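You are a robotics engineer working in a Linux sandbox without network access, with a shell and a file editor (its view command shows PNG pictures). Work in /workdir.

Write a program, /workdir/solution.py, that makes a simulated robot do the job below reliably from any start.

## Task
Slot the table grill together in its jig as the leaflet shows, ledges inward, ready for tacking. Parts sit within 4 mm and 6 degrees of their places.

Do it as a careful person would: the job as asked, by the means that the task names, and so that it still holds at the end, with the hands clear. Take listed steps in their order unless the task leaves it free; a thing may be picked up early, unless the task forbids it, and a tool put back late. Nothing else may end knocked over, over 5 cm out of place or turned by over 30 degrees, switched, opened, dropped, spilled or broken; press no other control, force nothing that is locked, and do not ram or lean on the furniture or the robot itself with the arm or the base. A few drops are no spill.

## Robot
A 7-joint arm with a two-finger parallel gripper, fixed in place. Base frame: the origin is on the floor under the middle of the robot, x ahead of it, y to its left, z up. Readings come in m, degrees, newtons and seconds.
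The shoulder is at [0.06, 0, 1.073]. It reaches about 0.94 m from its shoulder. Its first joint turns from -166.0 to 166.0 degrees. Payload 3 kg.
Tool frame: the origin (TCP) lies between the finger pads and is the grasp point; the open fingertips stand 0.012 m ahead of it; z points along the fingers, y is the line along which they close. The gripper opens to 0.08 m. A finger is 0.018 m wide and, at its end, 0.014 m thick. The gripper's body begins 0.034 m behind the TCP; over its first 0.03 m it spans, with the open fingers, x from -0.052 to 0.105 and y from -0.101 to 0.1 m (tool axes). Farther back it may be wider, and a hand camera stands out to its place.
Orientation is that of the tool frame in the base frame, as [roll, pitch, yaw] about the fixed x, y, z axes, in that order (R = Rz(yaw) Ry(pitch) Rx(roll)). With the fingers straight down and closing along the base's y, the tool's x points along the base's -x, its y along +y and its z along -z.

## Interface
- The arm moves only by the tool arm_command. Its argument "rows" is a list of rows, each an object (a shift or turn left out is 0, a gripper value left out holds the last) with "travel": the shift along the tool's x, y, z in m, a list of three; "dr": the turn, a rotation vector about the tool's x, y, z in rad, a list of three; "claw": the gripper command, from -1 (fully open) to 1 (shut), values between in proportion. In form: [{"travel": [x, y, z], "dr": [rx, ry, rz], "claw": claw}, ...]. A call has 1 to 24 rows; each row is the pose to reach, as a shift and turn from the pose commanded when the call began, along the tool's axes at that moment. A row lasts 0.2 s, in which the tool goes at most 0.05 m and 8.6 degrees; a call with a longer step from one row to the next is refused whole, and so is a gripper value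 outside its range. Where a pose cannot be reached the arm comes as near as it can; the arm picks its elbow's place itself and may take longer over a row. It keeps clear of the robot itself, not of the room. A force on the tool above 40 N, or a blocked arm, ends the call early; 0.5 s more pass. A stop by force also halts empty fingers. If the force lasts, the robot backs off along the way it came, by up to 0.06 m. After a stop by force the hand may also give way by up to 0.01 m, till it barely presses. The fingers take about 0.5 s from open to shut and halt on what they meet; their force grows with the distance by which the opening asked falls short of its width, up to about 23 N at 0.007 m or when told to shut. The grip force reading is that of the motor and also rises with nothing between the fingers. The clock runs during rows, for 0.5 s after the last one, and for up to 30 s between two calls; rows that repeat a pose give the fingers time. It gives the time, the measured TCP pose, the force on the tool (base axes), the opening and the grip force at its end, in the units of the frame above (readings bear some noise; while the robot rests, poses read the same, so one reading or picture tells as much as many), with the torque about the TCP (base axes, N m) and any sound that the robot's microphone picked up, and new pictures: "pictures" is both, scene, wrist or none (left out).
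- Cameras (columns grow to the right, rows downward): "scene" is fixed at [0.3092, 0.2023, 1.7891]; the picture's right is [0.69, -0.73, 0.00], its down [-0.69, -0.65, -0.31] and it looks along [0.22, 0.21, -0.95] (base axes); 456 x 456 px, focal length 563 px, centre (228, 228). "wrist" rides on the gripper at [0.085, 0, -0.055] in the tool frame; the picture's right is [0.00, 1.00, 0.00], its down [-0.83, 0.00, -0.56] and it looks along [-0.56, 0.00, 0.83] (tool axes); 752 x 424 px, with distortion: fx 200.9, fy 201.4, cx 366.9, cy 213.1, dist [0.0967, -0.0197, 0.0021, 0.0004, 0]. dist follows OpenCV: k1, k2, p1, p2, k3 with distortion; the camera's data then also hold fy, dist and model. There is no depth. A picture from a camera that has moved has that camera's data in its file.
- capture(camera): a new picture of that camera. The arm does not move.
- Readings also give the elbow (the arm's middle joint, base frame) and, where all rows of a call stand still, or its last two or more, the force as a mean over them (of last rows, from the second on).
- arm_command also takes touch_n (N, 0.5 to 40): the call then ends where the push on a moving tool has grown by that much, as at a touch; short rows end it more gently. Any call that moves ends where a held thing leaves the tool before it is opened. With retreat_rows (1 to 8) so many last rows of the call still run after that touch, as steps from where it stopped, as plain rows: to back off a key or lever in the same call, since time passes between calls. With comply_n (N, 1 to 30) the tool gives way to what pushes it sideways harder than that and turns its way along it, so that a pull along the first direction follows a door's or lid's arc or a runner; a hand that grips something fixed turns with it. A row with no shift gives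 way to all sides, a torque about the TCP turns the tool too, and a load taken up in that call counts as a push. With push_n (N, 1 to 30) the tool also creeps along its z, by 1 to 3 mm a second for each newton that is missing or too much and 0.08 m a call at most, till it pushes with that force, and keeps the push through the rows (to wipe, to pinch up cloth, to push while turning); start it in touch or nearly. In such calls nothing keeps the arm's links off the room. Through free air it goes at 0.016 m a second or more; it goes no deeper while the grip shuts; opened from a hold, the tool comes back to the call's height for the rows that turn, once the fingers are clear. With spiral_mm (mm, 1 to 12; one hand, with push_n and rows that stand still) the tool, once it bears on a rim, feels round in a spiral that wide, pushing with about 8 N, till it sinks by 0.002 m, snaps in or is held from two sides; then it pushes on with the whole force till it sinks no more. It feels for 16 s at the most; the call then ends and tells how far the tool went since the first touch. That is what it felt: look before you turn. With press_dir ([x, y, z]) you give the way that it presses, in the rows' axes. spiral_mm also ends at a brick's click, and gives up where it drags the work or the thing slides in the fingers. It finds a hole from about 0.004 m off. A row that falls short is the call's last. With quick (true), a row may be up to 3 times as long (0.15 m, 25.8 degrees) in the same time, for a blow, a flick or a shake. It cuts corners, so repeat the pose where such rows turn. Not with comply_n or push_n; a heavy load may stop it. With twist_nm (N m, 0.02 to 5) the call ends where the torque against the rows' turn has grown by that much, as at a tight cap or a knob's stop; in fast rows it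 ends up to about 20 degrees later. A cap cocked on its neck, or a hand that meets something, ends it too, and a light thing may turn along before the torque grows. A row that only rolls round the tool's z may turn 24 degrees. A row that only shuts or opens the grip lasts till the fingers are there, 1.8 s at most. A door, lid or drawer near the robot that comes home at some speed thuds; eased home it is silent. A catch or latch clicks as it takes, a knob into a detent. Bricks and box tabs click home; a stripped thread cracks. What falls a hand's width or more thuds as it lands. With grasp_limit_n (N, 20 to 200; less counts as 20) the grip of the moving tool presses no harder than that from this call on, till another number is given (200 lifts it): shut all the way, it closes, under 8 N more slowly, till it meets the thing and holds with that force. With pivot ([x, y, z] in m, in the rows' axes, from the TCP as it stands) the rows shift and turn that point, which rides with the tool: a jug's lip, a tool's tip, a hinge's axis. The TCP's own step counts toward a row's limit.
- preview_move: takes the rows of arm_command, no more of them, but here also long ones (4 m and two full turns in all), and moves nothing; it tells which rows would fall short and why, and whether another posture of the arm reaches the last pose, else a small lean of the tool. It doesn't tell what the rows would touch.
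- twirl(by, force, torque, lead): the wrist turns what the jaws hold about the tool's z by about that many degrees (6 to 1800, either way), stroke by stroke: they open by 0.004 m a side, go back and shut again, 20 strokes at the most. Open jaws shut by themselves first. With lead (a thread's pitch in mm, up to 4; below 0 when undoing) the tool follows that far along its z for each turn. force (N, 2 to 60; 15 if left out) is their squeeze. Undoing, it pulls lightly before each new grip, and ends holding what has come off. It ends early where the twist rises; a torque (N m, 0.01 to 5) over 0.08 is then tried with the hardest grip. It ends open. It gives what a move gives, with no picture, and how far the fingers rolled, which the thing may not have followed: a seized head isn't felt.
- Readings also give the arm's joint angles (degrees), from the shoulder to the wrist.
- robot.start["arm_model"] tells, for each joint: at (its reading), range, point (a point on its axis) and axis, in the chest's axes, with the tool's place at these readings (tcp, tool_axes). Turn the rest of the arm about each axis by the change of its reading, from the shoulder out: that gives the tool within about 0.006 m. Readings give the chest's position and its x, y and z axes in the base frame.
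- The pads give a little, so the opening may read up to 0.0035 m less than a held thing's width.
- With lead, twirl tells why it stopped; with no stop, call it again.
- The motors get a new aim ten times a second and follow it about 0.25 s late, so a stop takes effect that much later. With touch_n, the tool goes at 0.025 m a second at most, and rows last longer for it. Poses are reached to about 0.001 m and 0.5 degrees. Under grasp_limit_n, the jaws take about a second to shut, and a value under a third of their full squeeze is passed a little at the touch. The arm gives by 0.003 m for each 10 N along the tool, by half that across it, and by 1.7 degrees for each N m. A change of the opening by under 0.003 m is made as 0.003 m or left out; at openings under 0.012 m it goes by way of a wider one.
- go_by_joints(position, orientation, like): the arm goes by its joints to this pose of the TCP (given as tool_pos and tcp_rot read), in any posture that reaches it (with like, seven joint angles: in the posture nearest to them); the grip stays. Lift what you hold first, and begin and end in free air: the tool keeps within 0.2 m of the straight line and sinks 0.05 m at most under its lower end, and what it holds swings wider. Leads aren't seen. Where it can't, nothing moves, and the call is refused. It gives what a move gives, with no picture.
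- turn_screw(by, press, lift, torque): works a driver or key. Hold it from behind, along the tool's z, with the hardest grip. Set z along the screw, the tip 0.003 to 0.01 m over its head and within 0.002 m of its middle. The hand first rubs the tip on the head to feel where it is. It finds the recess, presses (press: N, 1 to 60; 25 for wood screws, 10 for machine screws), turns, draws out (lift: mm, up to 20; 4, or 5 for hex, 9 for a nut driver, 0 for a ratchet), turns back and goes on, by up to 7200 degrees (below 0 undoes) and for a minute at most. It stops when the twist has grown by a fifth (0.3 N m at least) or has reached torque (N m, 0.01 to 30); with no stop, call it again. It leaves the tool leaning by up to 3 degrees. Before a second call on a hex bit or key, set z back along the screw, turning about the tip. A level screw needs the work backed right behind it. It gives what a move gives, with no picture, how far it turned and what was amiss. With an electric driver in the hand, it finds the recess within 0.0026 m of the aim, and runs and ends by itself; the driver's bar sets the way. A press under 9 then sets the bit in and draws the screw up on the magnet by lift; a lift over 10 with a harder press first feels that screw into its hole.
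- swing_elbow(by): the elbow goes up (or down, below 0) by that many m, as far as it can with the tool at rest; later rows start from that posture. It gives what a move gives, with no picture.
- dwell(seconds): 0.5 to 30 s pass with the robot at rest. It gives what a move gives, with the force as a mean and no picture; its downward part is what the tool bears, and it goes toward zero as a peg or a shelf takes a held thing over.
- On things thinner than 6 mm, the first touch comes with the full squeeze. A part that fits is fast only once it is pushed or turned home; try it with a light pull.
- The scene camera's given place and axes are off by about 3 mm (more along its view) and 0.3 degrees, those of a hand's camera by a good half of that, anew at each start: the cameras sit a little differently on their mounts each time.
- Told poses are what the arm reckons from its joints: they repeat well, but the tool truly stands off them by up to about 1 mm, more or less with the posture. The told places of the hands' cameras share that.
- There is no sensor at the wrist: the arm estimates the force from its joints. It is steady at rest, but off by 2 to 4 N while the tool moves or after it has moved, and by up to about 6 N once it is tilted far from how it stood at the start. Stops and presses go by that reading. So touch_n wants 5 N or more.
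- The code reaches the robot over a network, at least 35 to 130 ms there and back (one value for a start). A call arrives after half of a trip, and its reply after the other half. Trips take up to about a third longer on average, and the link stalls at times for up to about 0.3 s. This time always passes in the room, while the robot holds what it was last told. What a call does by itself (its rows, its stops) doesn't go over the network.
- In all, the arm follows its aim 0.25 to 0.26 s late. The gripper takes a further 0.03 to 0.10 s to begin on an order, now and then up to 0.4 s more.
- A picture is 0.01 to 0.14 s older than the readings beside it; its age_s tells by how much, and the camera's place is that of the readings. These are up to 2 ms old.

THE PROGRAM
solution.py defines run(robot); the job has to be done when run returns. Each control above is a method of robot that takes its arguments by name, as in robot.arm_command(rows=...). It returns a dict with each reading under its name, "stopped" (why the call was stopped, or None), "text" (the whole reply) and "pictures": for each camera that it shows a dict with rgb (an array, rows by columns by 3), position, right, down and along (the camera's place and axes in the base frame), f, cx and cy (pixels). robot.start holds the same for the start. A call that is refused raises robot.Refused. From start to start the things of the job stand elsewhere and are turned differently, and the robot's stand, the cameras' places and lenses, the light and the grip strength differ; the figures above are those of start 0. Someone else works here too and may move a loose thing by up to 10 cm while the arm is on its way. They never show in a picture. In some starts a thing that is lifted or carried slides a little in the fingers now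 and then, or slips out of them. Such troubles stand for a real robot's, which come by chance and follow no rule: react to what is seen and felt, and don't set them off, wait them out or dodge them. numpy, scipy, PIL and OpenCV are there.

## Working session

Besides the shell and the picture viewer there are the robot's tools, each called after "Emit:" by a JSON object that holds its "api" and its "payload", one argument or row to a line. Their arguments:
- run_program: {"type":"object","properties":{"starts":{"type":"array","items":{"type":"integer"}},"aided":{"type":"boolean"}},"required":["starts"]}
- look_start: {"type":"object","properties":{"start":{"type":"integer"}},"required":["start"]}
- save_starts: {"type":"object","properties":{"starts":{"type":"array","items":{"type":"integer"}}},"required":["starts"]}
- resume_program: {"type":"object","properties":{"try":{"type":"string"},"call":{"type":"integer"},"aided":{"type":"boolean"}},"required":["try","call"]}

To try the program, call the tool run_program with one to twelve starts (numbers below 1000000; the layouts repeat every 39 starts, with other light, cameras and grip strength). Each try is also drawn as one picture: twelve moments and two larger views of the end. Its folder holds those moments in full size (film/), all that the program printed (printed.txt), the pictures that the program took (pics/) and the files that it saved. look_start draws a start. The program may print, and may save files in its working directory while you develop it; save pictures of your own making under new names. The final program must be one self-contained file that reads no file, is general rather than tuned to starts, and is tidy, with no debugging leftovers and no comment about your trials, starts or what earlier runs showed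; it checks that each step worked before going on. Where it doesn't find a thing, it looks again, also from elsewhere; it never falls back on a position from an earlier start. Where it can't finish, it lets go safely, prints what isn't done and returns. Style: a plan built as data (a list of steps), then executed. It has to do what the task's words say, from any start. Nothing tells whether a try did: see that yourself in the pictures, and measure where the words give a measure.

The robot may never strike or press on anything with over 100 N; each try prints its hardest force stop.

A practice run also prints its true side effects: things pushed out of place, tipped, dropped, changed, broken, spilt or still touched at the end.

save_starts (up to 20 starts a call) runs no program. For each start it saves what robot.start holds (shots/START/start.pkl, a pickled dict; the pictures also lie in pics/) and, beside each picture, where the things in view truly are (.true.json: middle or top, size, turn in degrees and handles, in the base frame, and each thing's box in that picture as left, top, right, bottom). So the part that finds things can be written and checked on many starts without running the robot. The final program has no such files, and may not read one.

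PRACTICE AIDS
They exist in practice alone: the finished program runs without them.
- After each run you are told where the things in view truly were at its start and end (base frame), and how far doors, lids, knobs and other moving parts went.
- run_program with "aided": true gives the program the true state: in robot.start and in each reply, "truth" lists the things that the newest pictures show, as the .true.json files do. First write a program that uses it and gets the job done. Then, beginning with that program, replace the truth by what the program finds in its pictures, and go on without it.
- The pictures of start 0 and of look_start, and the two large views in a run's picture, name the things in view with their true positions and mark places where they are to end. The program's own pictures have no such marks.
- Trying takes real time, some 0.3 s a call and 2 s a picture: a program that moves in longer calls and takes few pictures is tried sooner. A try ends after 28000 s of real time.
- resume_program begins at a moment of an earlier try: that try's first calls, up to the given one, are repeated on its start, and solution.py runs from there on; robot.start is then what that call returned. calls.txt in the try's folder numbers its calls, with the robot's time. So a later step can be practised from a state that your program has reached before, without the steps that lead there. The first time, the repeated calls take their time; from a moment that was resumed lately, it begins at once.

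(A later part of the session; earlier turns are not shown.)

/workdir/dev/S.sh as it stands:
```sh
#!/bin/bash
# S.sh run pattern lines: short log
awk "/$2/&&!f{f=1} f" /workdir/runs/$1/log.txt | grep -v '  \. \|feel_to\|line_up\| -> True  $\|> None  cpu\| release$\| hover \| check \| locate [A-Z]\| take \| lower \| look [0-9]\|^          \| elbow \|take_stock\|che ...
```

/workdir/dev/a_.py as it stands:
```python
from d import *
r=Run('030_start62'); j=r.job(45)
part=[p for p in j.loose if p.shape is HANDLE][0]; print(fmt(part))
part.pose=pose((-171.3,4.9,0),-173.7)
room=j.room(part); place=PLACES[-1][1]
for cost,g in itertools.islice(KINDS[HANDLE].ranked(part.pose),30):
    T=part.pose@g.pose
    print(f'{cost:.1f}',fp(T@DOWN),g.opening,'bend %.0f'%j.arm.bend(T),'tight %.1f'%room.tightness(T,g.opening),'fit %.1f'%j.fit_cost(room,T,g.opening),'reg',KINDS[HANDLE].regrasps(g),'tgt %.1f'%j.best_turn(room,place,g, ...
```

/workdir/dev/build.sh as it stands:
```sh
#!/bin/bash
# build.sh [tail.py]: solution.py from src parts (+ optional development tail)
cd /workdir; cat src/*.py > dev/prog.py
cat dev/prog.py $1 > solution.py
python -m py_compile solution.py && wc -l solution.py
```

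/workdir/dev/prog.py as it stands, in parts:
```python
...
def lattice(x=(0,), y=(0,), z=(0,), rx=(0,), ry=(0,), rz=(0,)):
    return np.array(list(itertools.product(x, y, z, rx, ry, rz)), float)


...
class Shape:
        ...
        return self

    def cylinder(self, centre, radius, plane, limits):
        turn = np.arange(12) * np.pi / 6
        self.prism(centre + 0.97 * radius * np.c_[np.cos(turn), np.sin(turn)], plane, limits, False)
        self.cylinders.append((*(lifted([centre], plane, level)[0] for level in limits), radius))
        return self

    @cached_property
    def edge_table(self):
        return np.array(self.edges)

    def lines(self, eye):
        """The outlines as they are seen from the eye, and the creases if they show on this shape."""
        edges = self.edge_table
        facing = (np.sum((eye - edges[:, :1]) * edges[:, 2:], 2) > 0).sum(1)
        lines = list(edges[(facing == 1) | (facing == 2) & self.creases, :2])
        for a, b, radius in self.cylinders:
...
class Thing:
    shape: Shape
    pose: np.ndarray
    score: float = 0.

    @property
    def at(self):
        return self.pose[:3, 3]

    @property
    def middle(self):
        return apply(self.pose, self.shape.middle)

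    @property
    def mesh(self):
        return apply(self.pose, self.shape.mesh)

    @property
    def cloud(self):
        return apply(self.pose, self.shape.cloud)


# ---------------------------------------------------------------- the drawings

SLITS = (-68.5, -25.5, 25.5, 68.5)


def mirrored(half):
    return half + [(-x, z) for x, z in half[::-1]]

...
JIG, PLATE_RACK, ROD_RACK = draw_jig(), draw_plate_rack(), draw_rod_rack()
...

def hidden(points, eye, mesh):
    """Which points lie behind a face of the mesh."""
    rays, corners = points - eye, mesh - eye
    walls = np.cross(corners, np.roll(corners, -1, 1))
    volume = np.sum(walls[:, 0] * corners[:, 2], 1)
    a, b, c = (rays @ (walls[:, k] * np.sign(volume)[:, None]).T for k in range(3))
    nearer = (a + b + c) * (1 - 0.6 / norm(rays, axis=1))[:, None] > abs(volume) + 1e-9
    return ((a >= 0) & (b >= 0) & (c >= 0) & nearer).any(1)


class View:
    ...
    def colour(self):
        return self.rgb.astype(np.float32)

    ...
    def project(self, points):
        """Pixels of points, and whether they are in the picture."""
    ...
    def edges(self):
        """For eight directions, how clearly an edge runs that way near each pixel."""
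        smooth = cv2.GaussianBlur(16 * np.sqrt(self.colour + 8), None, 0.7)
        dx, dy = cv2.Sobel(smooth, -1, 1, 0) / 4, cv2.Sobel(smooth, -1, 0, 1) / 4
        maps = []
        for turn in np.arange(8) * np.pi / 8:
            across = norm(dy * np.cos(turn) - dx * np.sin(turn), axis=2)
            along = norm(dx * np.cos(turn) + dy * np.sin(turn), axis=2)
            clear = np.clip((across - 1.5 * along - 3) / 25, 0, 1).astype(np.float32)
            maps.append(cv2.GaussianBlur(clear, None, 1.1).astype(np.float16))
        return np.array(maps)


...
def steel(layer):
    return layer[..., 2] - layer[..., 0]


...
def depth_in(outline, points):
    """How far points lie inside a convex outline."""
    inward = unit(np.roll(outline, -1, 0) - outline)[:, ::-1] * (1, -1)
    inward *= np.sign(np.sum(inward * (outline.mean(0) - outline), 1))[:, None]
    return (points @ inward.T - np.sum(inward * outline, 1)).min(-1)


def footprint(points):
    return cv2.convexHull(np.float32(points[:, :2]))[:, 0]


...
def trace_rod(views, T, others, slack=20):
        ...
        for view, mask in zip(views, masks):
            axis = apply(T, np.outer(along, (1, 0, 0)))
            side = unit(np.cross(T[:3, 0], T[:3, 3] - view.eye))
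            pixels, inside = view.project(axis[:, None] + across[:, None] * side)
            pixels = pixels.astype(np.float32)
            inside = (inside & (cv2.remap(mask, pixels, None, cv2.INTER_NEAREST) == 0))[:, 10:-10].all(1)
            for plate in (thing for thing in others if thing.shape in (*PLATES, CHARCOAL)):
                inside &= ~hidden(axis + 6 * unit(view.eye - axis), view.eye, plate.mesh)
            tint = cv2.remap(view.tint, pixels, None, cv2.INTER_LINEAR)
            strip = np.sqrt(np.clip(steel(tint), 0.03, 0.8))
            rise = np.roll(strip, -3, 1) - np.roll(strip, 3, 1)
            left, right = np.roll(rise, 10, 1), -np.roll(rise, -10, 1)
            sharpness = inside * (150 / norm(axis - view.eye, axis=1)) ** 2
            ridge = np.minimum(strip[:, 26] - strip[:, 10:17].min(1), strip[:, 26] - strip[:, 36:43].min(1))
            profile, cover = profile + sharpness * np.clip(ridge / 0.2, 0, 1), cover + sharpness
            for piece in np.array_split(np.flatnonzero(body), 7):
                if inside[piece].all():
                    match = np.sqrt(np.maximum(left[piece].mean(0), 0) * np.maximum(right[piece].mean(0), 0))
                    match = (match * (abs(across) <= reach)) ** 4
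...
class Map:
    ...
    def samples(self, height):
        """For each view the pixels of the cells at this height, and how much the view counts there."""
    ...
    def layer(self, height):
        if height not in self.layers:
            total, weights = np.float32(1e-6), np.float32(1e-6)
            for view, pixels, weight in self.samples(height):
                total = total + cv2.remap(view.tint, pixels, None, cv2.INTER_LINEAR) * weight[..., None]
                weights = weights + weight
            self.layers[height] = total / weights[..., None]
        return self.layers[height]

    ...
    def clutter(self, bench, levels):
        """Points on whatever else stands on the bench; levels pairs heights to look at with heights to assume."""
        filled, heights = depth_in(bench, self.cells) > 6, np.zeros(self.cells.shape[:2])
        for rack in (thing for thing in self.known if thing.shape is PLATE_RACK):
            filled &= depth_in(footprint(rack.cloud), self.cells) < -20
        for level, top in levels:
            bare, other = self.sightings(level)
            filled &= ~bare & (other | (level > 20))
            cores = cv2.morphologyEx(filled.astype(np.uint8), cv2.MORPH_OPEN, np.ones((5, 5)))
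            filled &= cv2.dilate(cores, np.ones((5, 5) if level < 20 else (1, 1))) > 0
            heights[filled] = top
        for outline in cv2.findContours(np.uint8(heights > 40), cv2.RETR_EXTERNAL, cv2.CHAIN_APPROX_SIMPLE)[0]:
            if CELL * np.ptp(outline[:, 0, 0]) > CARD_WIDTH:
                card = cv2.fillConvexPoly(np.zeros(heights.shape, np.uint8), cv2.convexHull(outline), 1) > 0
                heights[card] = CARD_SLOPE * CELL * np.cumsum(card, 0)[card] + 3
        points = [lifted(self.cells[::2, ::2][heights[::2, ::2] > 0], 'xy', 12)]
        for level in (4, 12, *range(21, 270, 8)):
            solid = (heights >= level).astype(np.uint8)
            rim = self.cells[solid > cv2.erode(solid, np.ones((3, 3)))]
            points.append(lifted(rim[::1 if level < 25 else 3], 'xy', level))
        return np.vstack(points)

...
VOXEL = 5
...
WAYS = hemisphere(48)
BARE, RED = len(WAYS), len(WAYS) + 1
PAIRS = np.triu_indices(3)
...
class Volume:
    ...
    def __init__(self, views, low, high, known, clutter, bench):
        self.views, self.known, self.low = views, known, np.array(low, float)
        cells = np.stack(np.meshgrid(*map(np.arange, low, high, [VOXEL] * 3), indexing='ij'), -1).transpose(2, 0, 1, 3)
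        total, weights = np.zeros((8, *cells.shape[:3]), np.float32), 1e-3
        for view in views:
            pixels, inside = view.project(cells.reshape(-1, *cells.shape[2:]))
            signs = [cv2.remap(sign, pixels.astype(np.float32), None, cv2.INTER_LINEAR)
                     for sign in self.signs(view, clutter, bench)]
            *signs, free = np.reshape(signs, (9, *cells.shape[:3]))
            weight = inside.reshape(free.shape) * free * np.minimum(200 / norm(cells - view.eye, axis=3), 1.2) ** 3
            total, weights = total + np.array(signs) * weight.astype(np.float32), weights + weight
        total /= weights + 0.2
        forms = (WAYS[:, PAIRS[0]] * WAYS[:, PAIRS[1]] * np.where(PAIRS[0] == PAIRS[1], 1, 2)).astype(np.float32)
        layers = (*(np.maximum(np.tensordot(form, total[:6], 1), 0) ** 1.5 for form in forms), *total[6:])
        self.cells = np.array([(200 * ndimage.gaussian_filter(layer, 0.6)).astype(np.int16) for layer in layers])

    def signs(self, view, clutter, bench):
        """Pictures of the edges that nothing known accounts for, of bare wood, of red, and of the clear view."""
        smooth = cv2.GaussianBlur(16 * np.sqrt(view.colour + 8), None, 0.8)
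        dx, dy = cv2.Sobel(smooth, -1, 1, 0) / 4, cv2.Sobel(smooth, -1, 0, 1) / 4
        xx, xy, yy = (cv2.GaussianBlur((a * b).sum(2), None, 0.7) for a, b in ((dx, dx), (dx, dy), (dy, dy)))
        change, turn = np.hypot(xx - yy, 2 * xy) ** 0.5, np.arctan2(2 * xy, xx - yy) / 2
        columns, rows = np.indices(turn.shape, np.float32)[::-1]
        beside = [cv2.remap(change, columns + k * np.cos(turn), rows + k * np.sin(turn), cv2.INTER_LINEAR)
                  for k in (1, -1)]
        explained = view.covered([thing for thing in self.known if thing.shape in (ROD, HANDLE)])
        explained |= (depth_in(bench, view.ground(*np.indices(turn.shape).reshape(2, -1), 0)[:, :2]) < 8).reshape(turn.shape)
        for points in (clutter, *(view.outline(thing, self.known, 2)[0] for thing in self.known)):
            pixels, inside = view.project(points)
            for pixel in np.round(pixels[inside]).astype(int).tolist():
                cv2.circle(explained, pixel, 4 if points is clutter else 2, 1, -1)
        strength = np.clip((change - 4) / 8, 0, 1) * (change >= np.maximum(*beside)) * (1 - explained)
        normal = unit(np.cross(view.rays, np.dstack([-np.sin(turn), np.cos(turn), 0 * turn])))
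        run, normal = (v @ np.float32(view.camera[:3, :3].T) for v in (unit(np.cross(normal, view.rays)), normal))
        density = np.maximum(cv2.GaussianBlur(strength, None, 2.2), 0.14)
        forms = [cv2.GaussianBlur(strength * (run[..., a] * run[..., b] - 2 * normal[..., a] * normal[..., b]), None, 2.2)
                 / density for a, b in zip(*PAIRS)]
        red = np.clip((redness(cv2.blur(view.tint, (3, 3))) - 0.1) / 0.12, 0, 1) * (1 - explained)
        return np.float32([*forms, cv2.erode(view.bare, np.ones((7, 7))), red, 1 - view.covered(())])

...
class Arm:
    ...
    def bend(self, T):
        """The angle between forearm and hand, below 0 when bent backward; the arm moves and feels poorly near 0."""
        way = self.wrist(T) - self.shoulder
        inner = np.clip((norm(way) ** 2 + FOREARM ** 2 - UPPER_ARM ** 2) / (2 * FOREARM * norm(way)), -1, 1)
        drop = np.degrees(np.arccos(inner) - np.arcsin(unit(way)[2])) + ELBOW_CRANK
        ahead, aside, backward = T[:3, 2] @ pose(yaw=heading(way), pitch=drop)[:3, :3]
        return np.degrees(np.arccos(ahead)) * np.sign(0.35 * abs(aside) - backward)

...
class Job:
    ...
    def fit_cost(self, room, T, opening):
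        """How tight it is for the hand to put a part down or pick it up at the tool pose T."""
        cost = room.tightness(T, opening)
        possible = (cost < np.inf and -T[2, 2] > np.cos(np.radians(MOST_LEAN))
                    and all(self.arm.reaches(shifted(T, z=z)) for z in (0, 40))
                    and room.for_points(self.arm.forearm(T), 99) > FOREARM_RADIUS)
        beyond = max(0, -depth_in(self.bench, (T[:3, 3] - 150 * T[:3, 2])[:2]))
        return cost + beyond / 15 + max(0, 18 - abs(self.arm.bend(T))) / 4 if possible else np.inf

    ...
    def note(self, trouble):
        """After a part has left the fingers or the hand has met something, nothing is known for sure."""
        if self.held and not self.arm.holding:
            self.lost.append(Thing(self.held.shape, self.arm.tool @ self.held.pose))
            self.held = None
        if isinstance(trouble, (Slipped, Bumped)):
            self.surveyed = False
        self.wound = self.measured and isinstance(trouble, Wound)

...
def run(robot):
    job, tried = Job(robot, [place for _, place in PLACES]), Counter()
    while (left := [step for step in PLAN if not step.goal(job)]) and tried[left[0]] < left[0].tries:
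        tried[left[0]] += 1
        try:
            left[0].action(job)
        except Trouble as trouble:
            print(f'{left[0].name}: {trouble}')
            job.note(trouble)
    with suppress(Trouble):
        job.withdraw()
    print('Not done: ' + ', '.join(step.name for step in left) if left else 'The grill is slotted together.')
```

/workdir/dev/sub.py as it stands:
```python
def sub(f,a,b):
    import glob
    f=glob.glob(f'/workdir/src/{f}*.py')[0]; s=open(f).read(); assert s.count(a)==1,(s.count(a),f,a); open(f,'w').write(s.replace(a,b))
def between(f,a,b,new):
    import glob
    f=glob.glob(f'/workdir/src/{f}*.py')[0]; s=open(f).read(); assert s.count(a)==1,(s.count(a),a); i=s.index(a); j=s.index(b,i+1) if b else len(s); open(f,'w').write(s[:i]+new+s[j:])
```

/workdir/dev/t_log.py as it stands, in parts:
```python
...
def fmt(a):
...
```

```bash
cd /workdir; grep -h -i -A1 "warning" runs/02[5-9]*/printed.txt runs/03*/printed.txt | cut -c1-200 | sort | uniq -c | sort -rn | head; cd dev; ./S.sh 031_start101 'fit' 40; python - <<'EOF'
from sub import *
sub('60',"max(0, 18 - abs(self.arm.bend(T))) / 4","np.clip(18 - self.arm.bend(T), 0, 18) / 4")
EOF
```

```text
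      4 --
      3 solution.py:2026: RuntimeWarning: invalid value encountered in scalar add
      3   cost += self.plan_grasp(Thing(shape, F @ rest.pose), later, limit=least - cost)[1]
      2 solution.py:2258: UserWarning: Gimbal lock detected. Setting third angle to zero since it is not possible to uniquely determine all angles.
      2   if enter: log(name,*map(fmt,a),*(f'{x}={fmt(y)}' for x,y in k.items()))
975 strays HANDLE [-77 -12.4] [HANDLE(-98 4 23 | -62 -25 -81)s0.49, HANDLE(-98 4 23 | -63 -24 -79)s0.48]
975 push HANDLE(-99 4 24 | -63 -25 -80)s0.50 (-94 13 55 | 0 -20 180) [-60. 0. 0.] True
1036 strays HANDLE [-129 -12.6] [HANDLE(-114 10 4 | -73 -3 12)s0.48, HANDLE(-114 14 16 | -69 14 22)s0.34]
1036 pick HANDLE(-114 10 4 | -73 -3 12)s0.50 G(44 -24 15 | 90 0 0) o32 w22 a0 c8.7
1064 put HANDLE(0 -80 89 | -90 0 0)s0.00 24 None
1064 put -> False 
1064 set_down (-160 40 0 | 180 0 0) HANDLE(-160 40 0 | 180 0 0)s0.00 12 3
1093 pick HANDLE(-159 39 0 | 179 0 0)s0.00 G(19 0 14 | 180 -10 0) o40 w25 a0 c0.8
1103 put HANDLE(0 -80 89 | -90 0 0)s0.00 24 None
1111 read_grip -> None HANDLE(-17 0 17 | 0 9 -179)s0.46 true-seen [0 0. 0.3] tilt 1 
1130 pick HANDLE(-195 171 0 | -20 0 -0)s0.46 G(19 0 14 | 0 -10 0) o40 w25 a0 c0.7
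1146 pick !! the fingers missed the handle
1156 strays HANDLE [-168 161.3] [HANDLE(-219 239 0 | 9 0 0)s0.44, HANDLE(-219 239 24 | 10 0 179)s0.28]
1178 pick HANDLE(-219 239 0 | 9 0 -0)s0.46 G(19 0 14 | 0 -10 0) o40 w25 a0 c0.7
1189 put HANDLE(0 80 89 | 90 0 0)s0.00 24 None
1197 read_grip -> None HANDLE(21 0 11 | -179 -7 -180)s0.68 true-seen [0 0. 0.6] tilt 2 
1223 inspect ROD(0 -28 109 | 0 0 0)s0.00 [v16, v17] -> ROD(8 -27 109 | 0 0 -0)s0.96 NO 
1225 inspect ROD(0 -28 109 | 0 0 0)s0.00 [v18] -> ROD(8 -27 109 | 0 0 -0)s0.96 NO 
1229 inspect ROD(0 -28 109 | 0 0 0)s0.00 [v18, v19, v20] -> ROD(8 -27 109 | 0 0 0)s0.94 NO 
1236 pick ROD(8 -27 108 | 0 0 0)s0.94 G(0 -1 10 | 0 0 6) o16 w9 a0 c8.2
1273 put ROD(0 -28 109 | 0 0 0)s0.00 10 None
1276 read_grip -> None ROD(0 0 8 | -180 0 -180)s0.00 true-seen [0 0 -0.5] tilt 6 
1289 withdraw
```

```bash
cd /workdir; ls runs/031_start101; cd dev; python - <<'EOF'
from sub import *
sub('60',"""        except Trouble as trouble:
            print(f'{left[0].name}: {trouble}')""","""        except Exception as trouble:
            print(f'{left[0].name}: {trouble}')""")
sub('60','''        """After a part has left the fingers or the hand has met something, nothing is known for sure."""''',
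'''        """After a slip, a bump or something unforeseen, nothing is known for sure."""''')
sub('60',"""        if isinstance(trouble, (Slipped, Bumped)):
""","""        if type(trouble) not in (Trouble, Wound):
""")
EOF
cat >> t_log.py <<'EOF'
_note=Job.note
def note(self,trouble):
    if not isinstance(trouble,Trouble): print('EXC',''.join(traceback.format_exception(trouble))[-600:])
    _note(self,trouble)
Job.note=note
EOF
./build.sh dev/t_log.py; df -h /workdir | tail -1
```

```text
calls.txt
film
film.png
log.txt
pics
printed.txt
solution.py
views.pkl
2338 solution.py
/dev/vda        252G   11G   71G  14% /
```

```bash
cd /workdir/runs; ls | awk -F_ '$1>=21' | sed 's/_start/ /' | awk '{a[$1]=a[$1]" "$2"("($2%39)")"} END{for(k in a) print k a[k]}' | sort
```

```text
021 2(2)
022 15(15) 16(16) 17(17) 18(18) 19(19) 21(21) 23(23) 26(26)
023 15(15) 19(19) 20(20) 21(21) 25(25) 29(29)
024 20(20)
025 25(25) 27(27) 28(28) 29(29) 30(30) 31(31) 37(37) 7(7)
026 32(32) 33(33) 34(34) 40(1) 41(2) 42(3) 49(10) 54(15) 55(16) 77(38)
027 56(17) 57(18) 58(19) 59(20) 60(21) 62(23) 65(26)
028 60(21)
029 101(23) 62(23) 95(17) 98(20) 99(21)
030 62(23)
031 101(23)
```

Emit:
{"api": "run_program", "payload": {
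  "starts": [195,199,200,201,203,204,206,208,209,215,217,219],
  "aided": false
}}

```text
start 195: the simulator could not run this start; take another

start 199: the simulator could not run this start; take another

start 200: the program did not end by itself; ended at 70 s after 37 calls; force stops 0; side effects: none; picture: runs/032_start200/film.png
truly, at the start (base frame, m): end plate middle [0.216, 0.568, 0.798], turned 45.0 degrees; side plate middle [0.154, 0.631, 0.778], turned 45.0 degrees; grill handle middle [0.148, 0.44, 0.752], turned -160.0 degrees; end plate middle [0.247, 0.538, 0.798], turned 45.0 degrees; side plate middle [0.185, 0.6, 0.778], turned 45.0 degrees; grill handle middle [0.299, 0.304, 0.752], turned 133.0 degrees; charcoal plate middle [0.579, 0.315, 0.754], turned -28.0 degrees; grill rod middle [0.588, 0.152, 0.745], turned 48.0 degrees; grill rod middle [0.496, 0.403, 0.753], turned -129.0 degrees; grill rod middle [0.359, 0.219, 0.745], turned 22.0 degrees; grill rod middle [0.484, 0.152, 0.76], turned 45.0 degrees; grill rod middle [0.492, 0.107, 0.756], turned 49.0 degrees
truly, at the end (base frame, m): end plate middle [0.216, 0.568, 0.798], turned 45.0 degrees; side plate middle [0.154, 0.631, 0.778], turned 45.0 degrees; grill handle middle [0.148, 0.44, 0.752], turned -160.0 degrees; end plate middle [0.247, 0.538, 0.798], turned 45.0 degrees; side plate middle [0.185, 0.6, 0.778], turned 45.0 degrees; grill handle middle [0.299, 0.304, 0.752], turned 133.0 degrees; charcoal plate middle [0.579, 0.315, 0.754], turned -28.0 degrees; grill rod middle [0.588, 0.152, 0.745], turned 48.0 degrees; grill rod middle [0.496, 0.403, 0.753], turned -129.0 degrees; grill rod middle [0.359, 0.219, 0.745], turned 22.0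 degrees; grill rod middle [0.484, 0.152, 0.76], turned 45.0 degrees; grill rod middle [0.492, 0.107, 0.756], turned 49.0 degrees; short mitred tube middle [0.556, 0.059, 0.75], turned 45.0 degrees; long mitred tube middle [0.68, 0.182, 0.75], turned 45.0 degrees; short mitred tube middle [0.593, 0.022, 0.75], turned 45.0 degrees; long mitred tube middle [0.717, 0.146, 0.75], turned 45.0 degrees

start 201: the simulator could not run this start; take another

start 203: the simulator could not run this start; take another

start 204: the simulator could not run this start; take another

start 206: the simulator could not run this start; take another

start 208: the simulator could not run this start; take another

start 209: the simulator could not run this start; take another

start 215: the simulator could not run this start; take another

start 217: the simulator could not run this start; take another

start 219: the simulator could not run this start; take another
```

```bash
cd /workdir; ls -d runs/032*; ls -la runs/032_start200; cat runs/032_start200/printed.txt | tail -20; tail -5 runs/032_start200/calls.txt; free -m; ps aux --sort=-rss | head -8 | cut -c1-200
```

```text
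runs/032_start195
runs/032_start199
runs/032_start200
runs/032_start201
runs/032_start203
runs/032_start204
runs/032_start206
runs/032_start208
runs/032_start209
runs/032_start215
runs/032_start217
runs/032_start219
total 1288
drwxr-xr-x   4 agent agent    4096 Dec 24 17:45 .
drwxr-xr-x 118 agent agent    4096 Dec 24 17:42 ..
-rw-r--r--   1 agent agent     796 Jan  1  1970 calls.txt
drwxr-xr-x   2 agent agent    4096 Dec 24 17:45 film
-rw-r--r--   1 agent agent 1172420 Jan  1  1970 film.png
drwxr-xr-x   2 agent agent    4096 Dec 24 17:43 pics
-rw-r--r--   1 agent agent       0 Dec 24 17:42 printed.txt
-rw-r--r--   1 agent agent  120266 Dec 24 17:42 solution.py
33 60.6 s arm_command
34 65.8 s arm_command
35 66.6 s arm_command
36 69.4 s arm_command
37 70.1 s arm_command
               total        used        free      shared  buff/cache   available
Mem:            3984         368        3633          13         213        3615
Swap:              0           0           0
USER       PID %CPU %MEM    VSZ   RSS TTY      STAT START   TIME COMMAND
root         1  0.6  0.3  67932 15348 ?        S<Ll 05:56   4:20 /process_api --firecracker-init --addr 0.0.0.0:2024 --max-ws-buffer-size 32768 --block-local-connections --log-vsock-port 5002 --contro
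agent    12146  0.0  0.1   7112  4232 ?        R    17:55   0:00 ps aux --sort=-rss
agent      446  0.0  0.0   6228  3488 ?        Ss   05:56   0:01 bash /dev/fd/3
agent    12136  0.0  0.0   6228  3480 ?        S    17:55   0:00 bash /dev/fd/3
agent    12148  0.0  0.0   7696  3376 ?        S    17:55   0:00 cut -c1-200
agent    12147  0.0  0.0   7696  3264 ?        S    17:55   0:00 head -8
```

```bash
cd /workdir; ls -la --time-style=full-iso runs/032_start195 runs/032_start199 runs/032_start201 runs/032_start219 | cut -c1-120; dmesg 2>/dev/null | tail -5; df -h /tmp /workdir /dev/shm; du -sh runs; uptime
```

```text
runs/032_start195:
total 136
drwxr-xr-x   4 agent agent   4096 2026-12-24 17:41:33.290660829 +0000 .
drwxr-xr-x 118 agent agent   4096 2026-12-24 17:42:56.214657105 +0000 ..
drwxr-xr-x   2 agent agent   4096 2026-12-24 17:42:37.018657967 +0000 .link
drwxr-xr-x   2 agent agent   4096 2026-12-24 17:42:37.016742094 +0000 pics
-rw-r--r--   1 agent agent      0 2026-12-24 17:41:33.235202835 +0000 printed.txt
-rw-r--r--   1 agent agent 120266 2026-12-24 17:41:32.831562789 +0000 solution.py

runs/032_start199:
total 136
drwxr-xr-x   4 agent agent   4096 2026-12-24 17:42:54.994657160 +0000 .
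drwxr-xr-x 118 agent agent   4096 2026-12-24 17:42:56.214657105 +0000 ..
drwxr-xr-x   2 agent agent   4096 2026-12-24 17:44:28.166652976 +0000 .link
drwxr-xr-x   2 agent agent   4096 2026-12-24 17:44:28.152358555 +0000 pics
-rw-r--r--   1 agent agent      0 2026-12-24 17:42:54.914657163 +0000 printed.txt
-rw-r--r--   1 agent agent 120266 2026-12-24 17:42:54.471403425 +0000 solution.py

runs/032_start201:
total 136
drwxr-xr-x   4 agent agent   4096 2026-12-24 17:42:56.946657072 +0000 .
drwxr-xr-x 118 agent agent   4096 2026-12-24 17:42:56.214657105 +0000 ..
drwxr-xr-x   2 agent agent   4096 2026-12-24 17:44:23.698653176 +0000 .link
drwxr-xr-x   2 agent agent   4096 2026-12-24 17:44:23.677625072 +0000 pics
-rw-r--r--   1 agent agent      0 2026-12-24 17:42:56.610657087 +0000 printed.txt
-rw-r--r--   1 agent agent 120266 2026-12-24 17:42:56.241514545 +0000 solution.py

runs/032_start219:
total 136
drwxr-xr-x   4 agent agent   4096 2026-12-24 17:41:41.258660471 +0000 .
drwxr-xr-x 118 agent agent   4096 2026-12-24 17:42:56.214657105 +0000 ..
drwxr-xr-x   2 agent agent   4096 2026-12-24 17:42:44.730657621 +0000 .link
drwxr-xr-x   2 agent agent   4096 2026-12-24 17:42:44.724004285 +0000 pics
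-rw-r--r--   1 agent agent      0 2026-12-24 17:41:41.229461751 +0000 printed.txt
-rw-r--r--   1 agent agent 120266 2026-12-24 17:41:40.815873324 +0000 solution.py
Filesystem      Size  Used Avail Use% Mounted on
/dev/vda        252G   11G   71G  14% /
/dev/vda        252G   11G   71G  14% /
tmpfs           3.9G     0  3.9G   0% /dev/shm
8.6G	runs
 17:55:37 up 11:58,  0 users,  load average: 25.48, 28.46, 16.64
```

```bash
cd /workdir/dev; grep -n "tint\|\.rays\|\.edges\[" ../src/*.py | cut -c1-170; cat > b_.py <<'EOF'
from sub import *
between('20','''    @cached_property
    def rays(self):''','''    @cached_property
    def fingers''','''    @property
    def rays(self):
        return pixel_rays(self.rgb.shape[:2], *self.focal, *self.centre, *self.distortion)

    @cached_property
    def wood(self):
        """The colour of the bench's wood in this picture."""
        pixels, inside = self.project(lattice(range(-240, 130, 6), range(-360, 340, 6))[:, :3])
        red, green, blue = samples = self.colour[tuple(np.round(pixels[inside]).astype(int).T[::-1])].T
        wooden = (red > 1.2 * blue) & (green > 0.7 * red) & (green > 1.08 * blue) & (red > 35)
        wooden &= blue < 1.15 * red * np.percentile((blue / (red + 1))[wooden] if wooden.any() else 1, 30)
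        return np.median(samples.T[wooden] if wooden.any() else [(90, 70, 50)], 0).astype(np.float32)

    def tint(self, pixels):
        """The colours of pixels as multiples of that of the wood."""
        return cv2.remap(self.colour, pixels, None, cv2.INTER_LINEAR) / self.wood

    @cached_property
    def bare(self):
        """The pixels that show the bench's wood."""
        red, green, blue = cv2.GaussianBlur(self.colour / self.wood, None, 0.7).transpose(2, 0, 1) + 0.05
        return ((blue < 1.2 * red) & (green > 0.92 * red)).astype(np.uint8)

''')
sub('20','''def hidden(points''','''@cache
def pixel_rays(size, fx, fy, cx, cy, *distortion):
    """The direction of each pixel, in the camera's axes."""
    pixels = np.indices(size, np.float32)[::-1].reshape(2, -1).T
    flat = cv2.undistortPoints(pixels[:, None], np.array([[fx, 0, cx], [0, fy, cy], [0, 0, 1]]), np.array(distortion))
    return np.insert(flat.reshape(*size, 2), 2, 1, 2)


def hidden(points''')
sub('20',"maps.append(cv2.GaussianBlur(clear, None, 1.1).astype(np.float16))","maps.append(np.round(255 * cv2.GaussianBlur(clear, None, 1.1)).astype(np.uint8))")
sub('30',"""            tint = cv2.remap(view.tint, pixels, None, cv2.INTER_LINEAR)
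            strip = np.sqrt(np.clip(steel(tint), 0.03, 0.8))
""","""            strip = np.sqrt(np.clip(steel(view.tint(pixels)), 0.03, 0.8))
""")
sub('30',"cv2.remap(view.tint, pixels, None, cv2.INTER_LINEAR) * weight","view.tint(pixels) * weight")
sub('35',"cv2.blur(view.tint, (3, 3))","cv2.blur(view.colour / view.wood, (3, 3))")
between('35',"        cells = np.stack(np.meshgrid(","    def signs(",'''        cells = np.stack(np.meshgrid(*map(np.arange, low, high, [VOXEL] * 3), indexing='ij'), -1).transpose(2, 0, 1, 3)
        total, weights = np.zeros((8, *cells.shape[:3]), np.float32), np.zeros(cells.shape[:3], np.float32)
        for view in views:
            signs = self.signs(view, clutter, bench)
            for z, level in enumerate(cells):
                pixels, inside = view.project(level)
                *seen, free = (cv2.remap(sign, pixels.astype(np.float32), None, cv2.INTER_LINEAR) for sign in signs)
                weight = inside * free * np.minimum(200 / norm(level - view.eye, axis=2), 1.2) ** 3
                total[:, z] += seen * weight
                weights[z] += weight
        total /= weights + 0.2
        forms = (WAYS[:, PAIRS[0]] * WAYS[:, PAIRS[1]] * np.where(PAIRS[0] == PAIRS[1], 1, 2)).astype(np.float32)
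        self.cells = np.zeros((RED + 1, *weights.shape), np.int16)
        for k in range(RED + 1):
            layer = np.maximum(np.tensordot(forms[k], total[:6], 1), 0) ** 1.5 if k < BARE else total[6 + k - BARE]
            self.cells[k] = 200 * ndimage.gaussian_filter(layer, 0.6)

''')
EOF
cat >> a_.py <<'EOF'
print(fmt(j.things)); print(fmt(s[:4]))
EOF
python a_.py; python b_.py; ./build.sh dev/t_log.py; python a_.py
```

```text
../src/20_views.py:47:    def tint(self):
../src/20_views.py:58:        red, green, blue = cv2.GaussianBlur(self.tint, None, 0.7).transpose(2, 0, 1) + 0.05
../src/20_views.py:81:        rays = self.rays[rows, columns] @ self.camera[:3, :3].T
../src/20_views.py:175:            total[part] += np.sum(view.edges[way, at[..., 1], at[..., 0]] * inside[0], 1, dtype=float)
../src/30_find.py:102:            tint = cv2.remap(view.tint, pixels, None, cv2.INTER_LINEAR)
../src/30_find.py:103:            strip = np.sqrt(np.clip(steel(tint), 0.03, 0.8))
../src/30_find.py:210:                total = total + cv2.remap(view.tint, pixels, None, cv2.INTER_LINEAR) * weight[..., None]
../src/35_volume.py:98:        normal = unit(np.cross(view.rays, np.dstack([-np.sin(turn), np.cos(turn), 0 * turn])))
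../src/35_volume.py:99:        run, normal = (v @ np.float32(view.camera[:3, :3].T) for v in (unit(np.cross(normal, view.rays)), normal))
../src/35_volume.py:103:        red = np.clip((redness(cv2.blur(view.tint, (3, 3))) - 0.1) / 0.12, 0, 1) * (1 - explained)
start 10
import 93 94
views 17 149 149
stock 552 435 63.41691171600001
strays whole 833 630 21.144411133999995
[JIG(0.0 0.0 0.0 | 0.0 0.0 0.0)s0.00, PLATE_RACK(-20.0 228.7 0.0 | -0.0 0.0 0.0)s0.32, ROD_RACK(-122.5 -236.8 0.5 | -0.1 0.1 -0.4)s0.28, END(-20.0 160.4 6.9 | 0.0 -0.1 -0.0)s0.47, END(-20.0 203.2 7.2 | -0.1 -0.1 -0.1)s0.34, SIDE(-20.6 297.2 7.1 | 0.5 -0.1 -0.4)s0.31, SIDE(-20.1 253.6 6.9 | -0.0 -0.4 -0.5)s0.27, ROD(30.8 53.4 13.2 | 3.4 0.1 0.0)s1.00, ROD(-4.5 -244.7 7.1 | 109.6 0.5 -0.0)s1.00, ROD(-123.0 -314.9 19.6 | 0.1 0.1 0.0)s1.00, ROD(-122.5 -234.9 19.9 | 0.1 0.0 0.0)s1.00, ROD(2.5 -66.4 13.2 | 144.5 1.1 0.0)s1.00, HANDLE(-163.9 -75.3 0.5 | 119.2 -0.3 0.0)s0.51, HANDLE(-128.2 168.4 0.0 | -176.1 -0.0 0.0)s0.27, CHARCOAL(95.4 -243.2 -0.7 | 90.7 -0.4 -0.2)s0.46]
[ROD(-58.9 -482.3 5.6 | -175.0 -0.4 0.0)s0.05, ROD(-60.4 -490.6 5.0 | -179.8 0.0 0.0)s0.02, ROD(-56.1 -489.7 5.3 | -0.2 0.2 0.0)s0.03, ROD(-141.1 -488.7 9.8 | 6.6 -3.7 0.0)s0.03]
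2348 solution.py
start 10
import 94 94
views 17 150 150
stock 448 332 65.23739384800001
strays whole 475 330 18.071701272999988
[JIG(0.0 0.0 0.0 | 0.0 0.0 0.0)s0.00, PLATE_RACK(-20.0 228.7 0.0 | -0.0 0.0 0.0)s0.32, ROD_RACK(-122.5 -236.8 0.5 | -0.1 0.1 -0.4)s0.28, END(-20.0 160.4 6.9 | 0.0 -0.1 -0.0)s0.47, END(-20.0 203.2 7.2 | -0.1 -0.1 -0.1)s0.34, SIDE(-20.6 297.2 7.1 | 0.5 -0.1 -0.4)s0.31, SIDE(-20.1 253.6 6.9 | -0.0 -0.4 -0.5)s0.27, ROD(30.8 53.4 13.2 | 3.4 0.1 0.0)s1.00, ROD(-4.5 -244.7 7.1 | 109.6 0.5 0.0)s1.00, ROD(-123.0 -314.9 19.6 | 0.1 0.1 0.0)s1.00, ROD(-122.5 -234.9 19.9 | 0.1 0.0 0.0)s1.00, ROD(2.5 -66.4 13.2 | 144.5 1.1 0.0)s1.00, HANDLE(-163.9 -75.3 0.5 | 119.2 -0.3 0.0)s0.51, HANDLE(-128.2 168.4 0.0 | -176.1 -0.0 0.0)s0.27, CHARCOAL(95.4 -243.2 -0.7 | 90.7 -0.4 -0.2)s0.46]
[ROD(-58.9 -482.3 5.6 | -175.0 -0.4 0.0)s0.05, ROD(-60.4 -490.6 5.0 | -179.8 0.0 0.0)s0.02, ROD(-56.1 -489.7 5.3 | -0.2 0.2 0.0)s0.03, ROD(-141.1 -488.7 9.8 | 6.6 -3.7 0.0)s0.03]
```

```bash
cd /workdir/dev; cat > b_.py <<'EOF'
from sub import *
sub('30',"""        filled, heights = depth_in(bench, self.cells) > 6, np.zeros(self.cells.shape[:2])
        for rack in (thing for thing in self.known if thing.shape is PLATE_RACK):
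            filled &= depth_in(footprint(rack.cloud), self.cells) < -20
""","""        filled, heights = depth_in(bench, self.cells) > 6, np.zeros(self.cells.shape[:2])
        for outline in (footprint(thing.cloud) for thing in self.known if thing.shape is PLATE_RACK):
            filled &= np.array([depth_in(outline, row) < -20 for row in self.cells])
""")
EOF
python b_.py; ./build.sh dev/t_log.py; python a_.py | tail -2; rm -rf /workdir/runs/032_start*/.link 2>/dev/null; ls /workdir/runs | wc -l
```

```text
2348 solution.py
clutter 310 -> 310 293 3.6
stock 310 293 55.505555578
116
```

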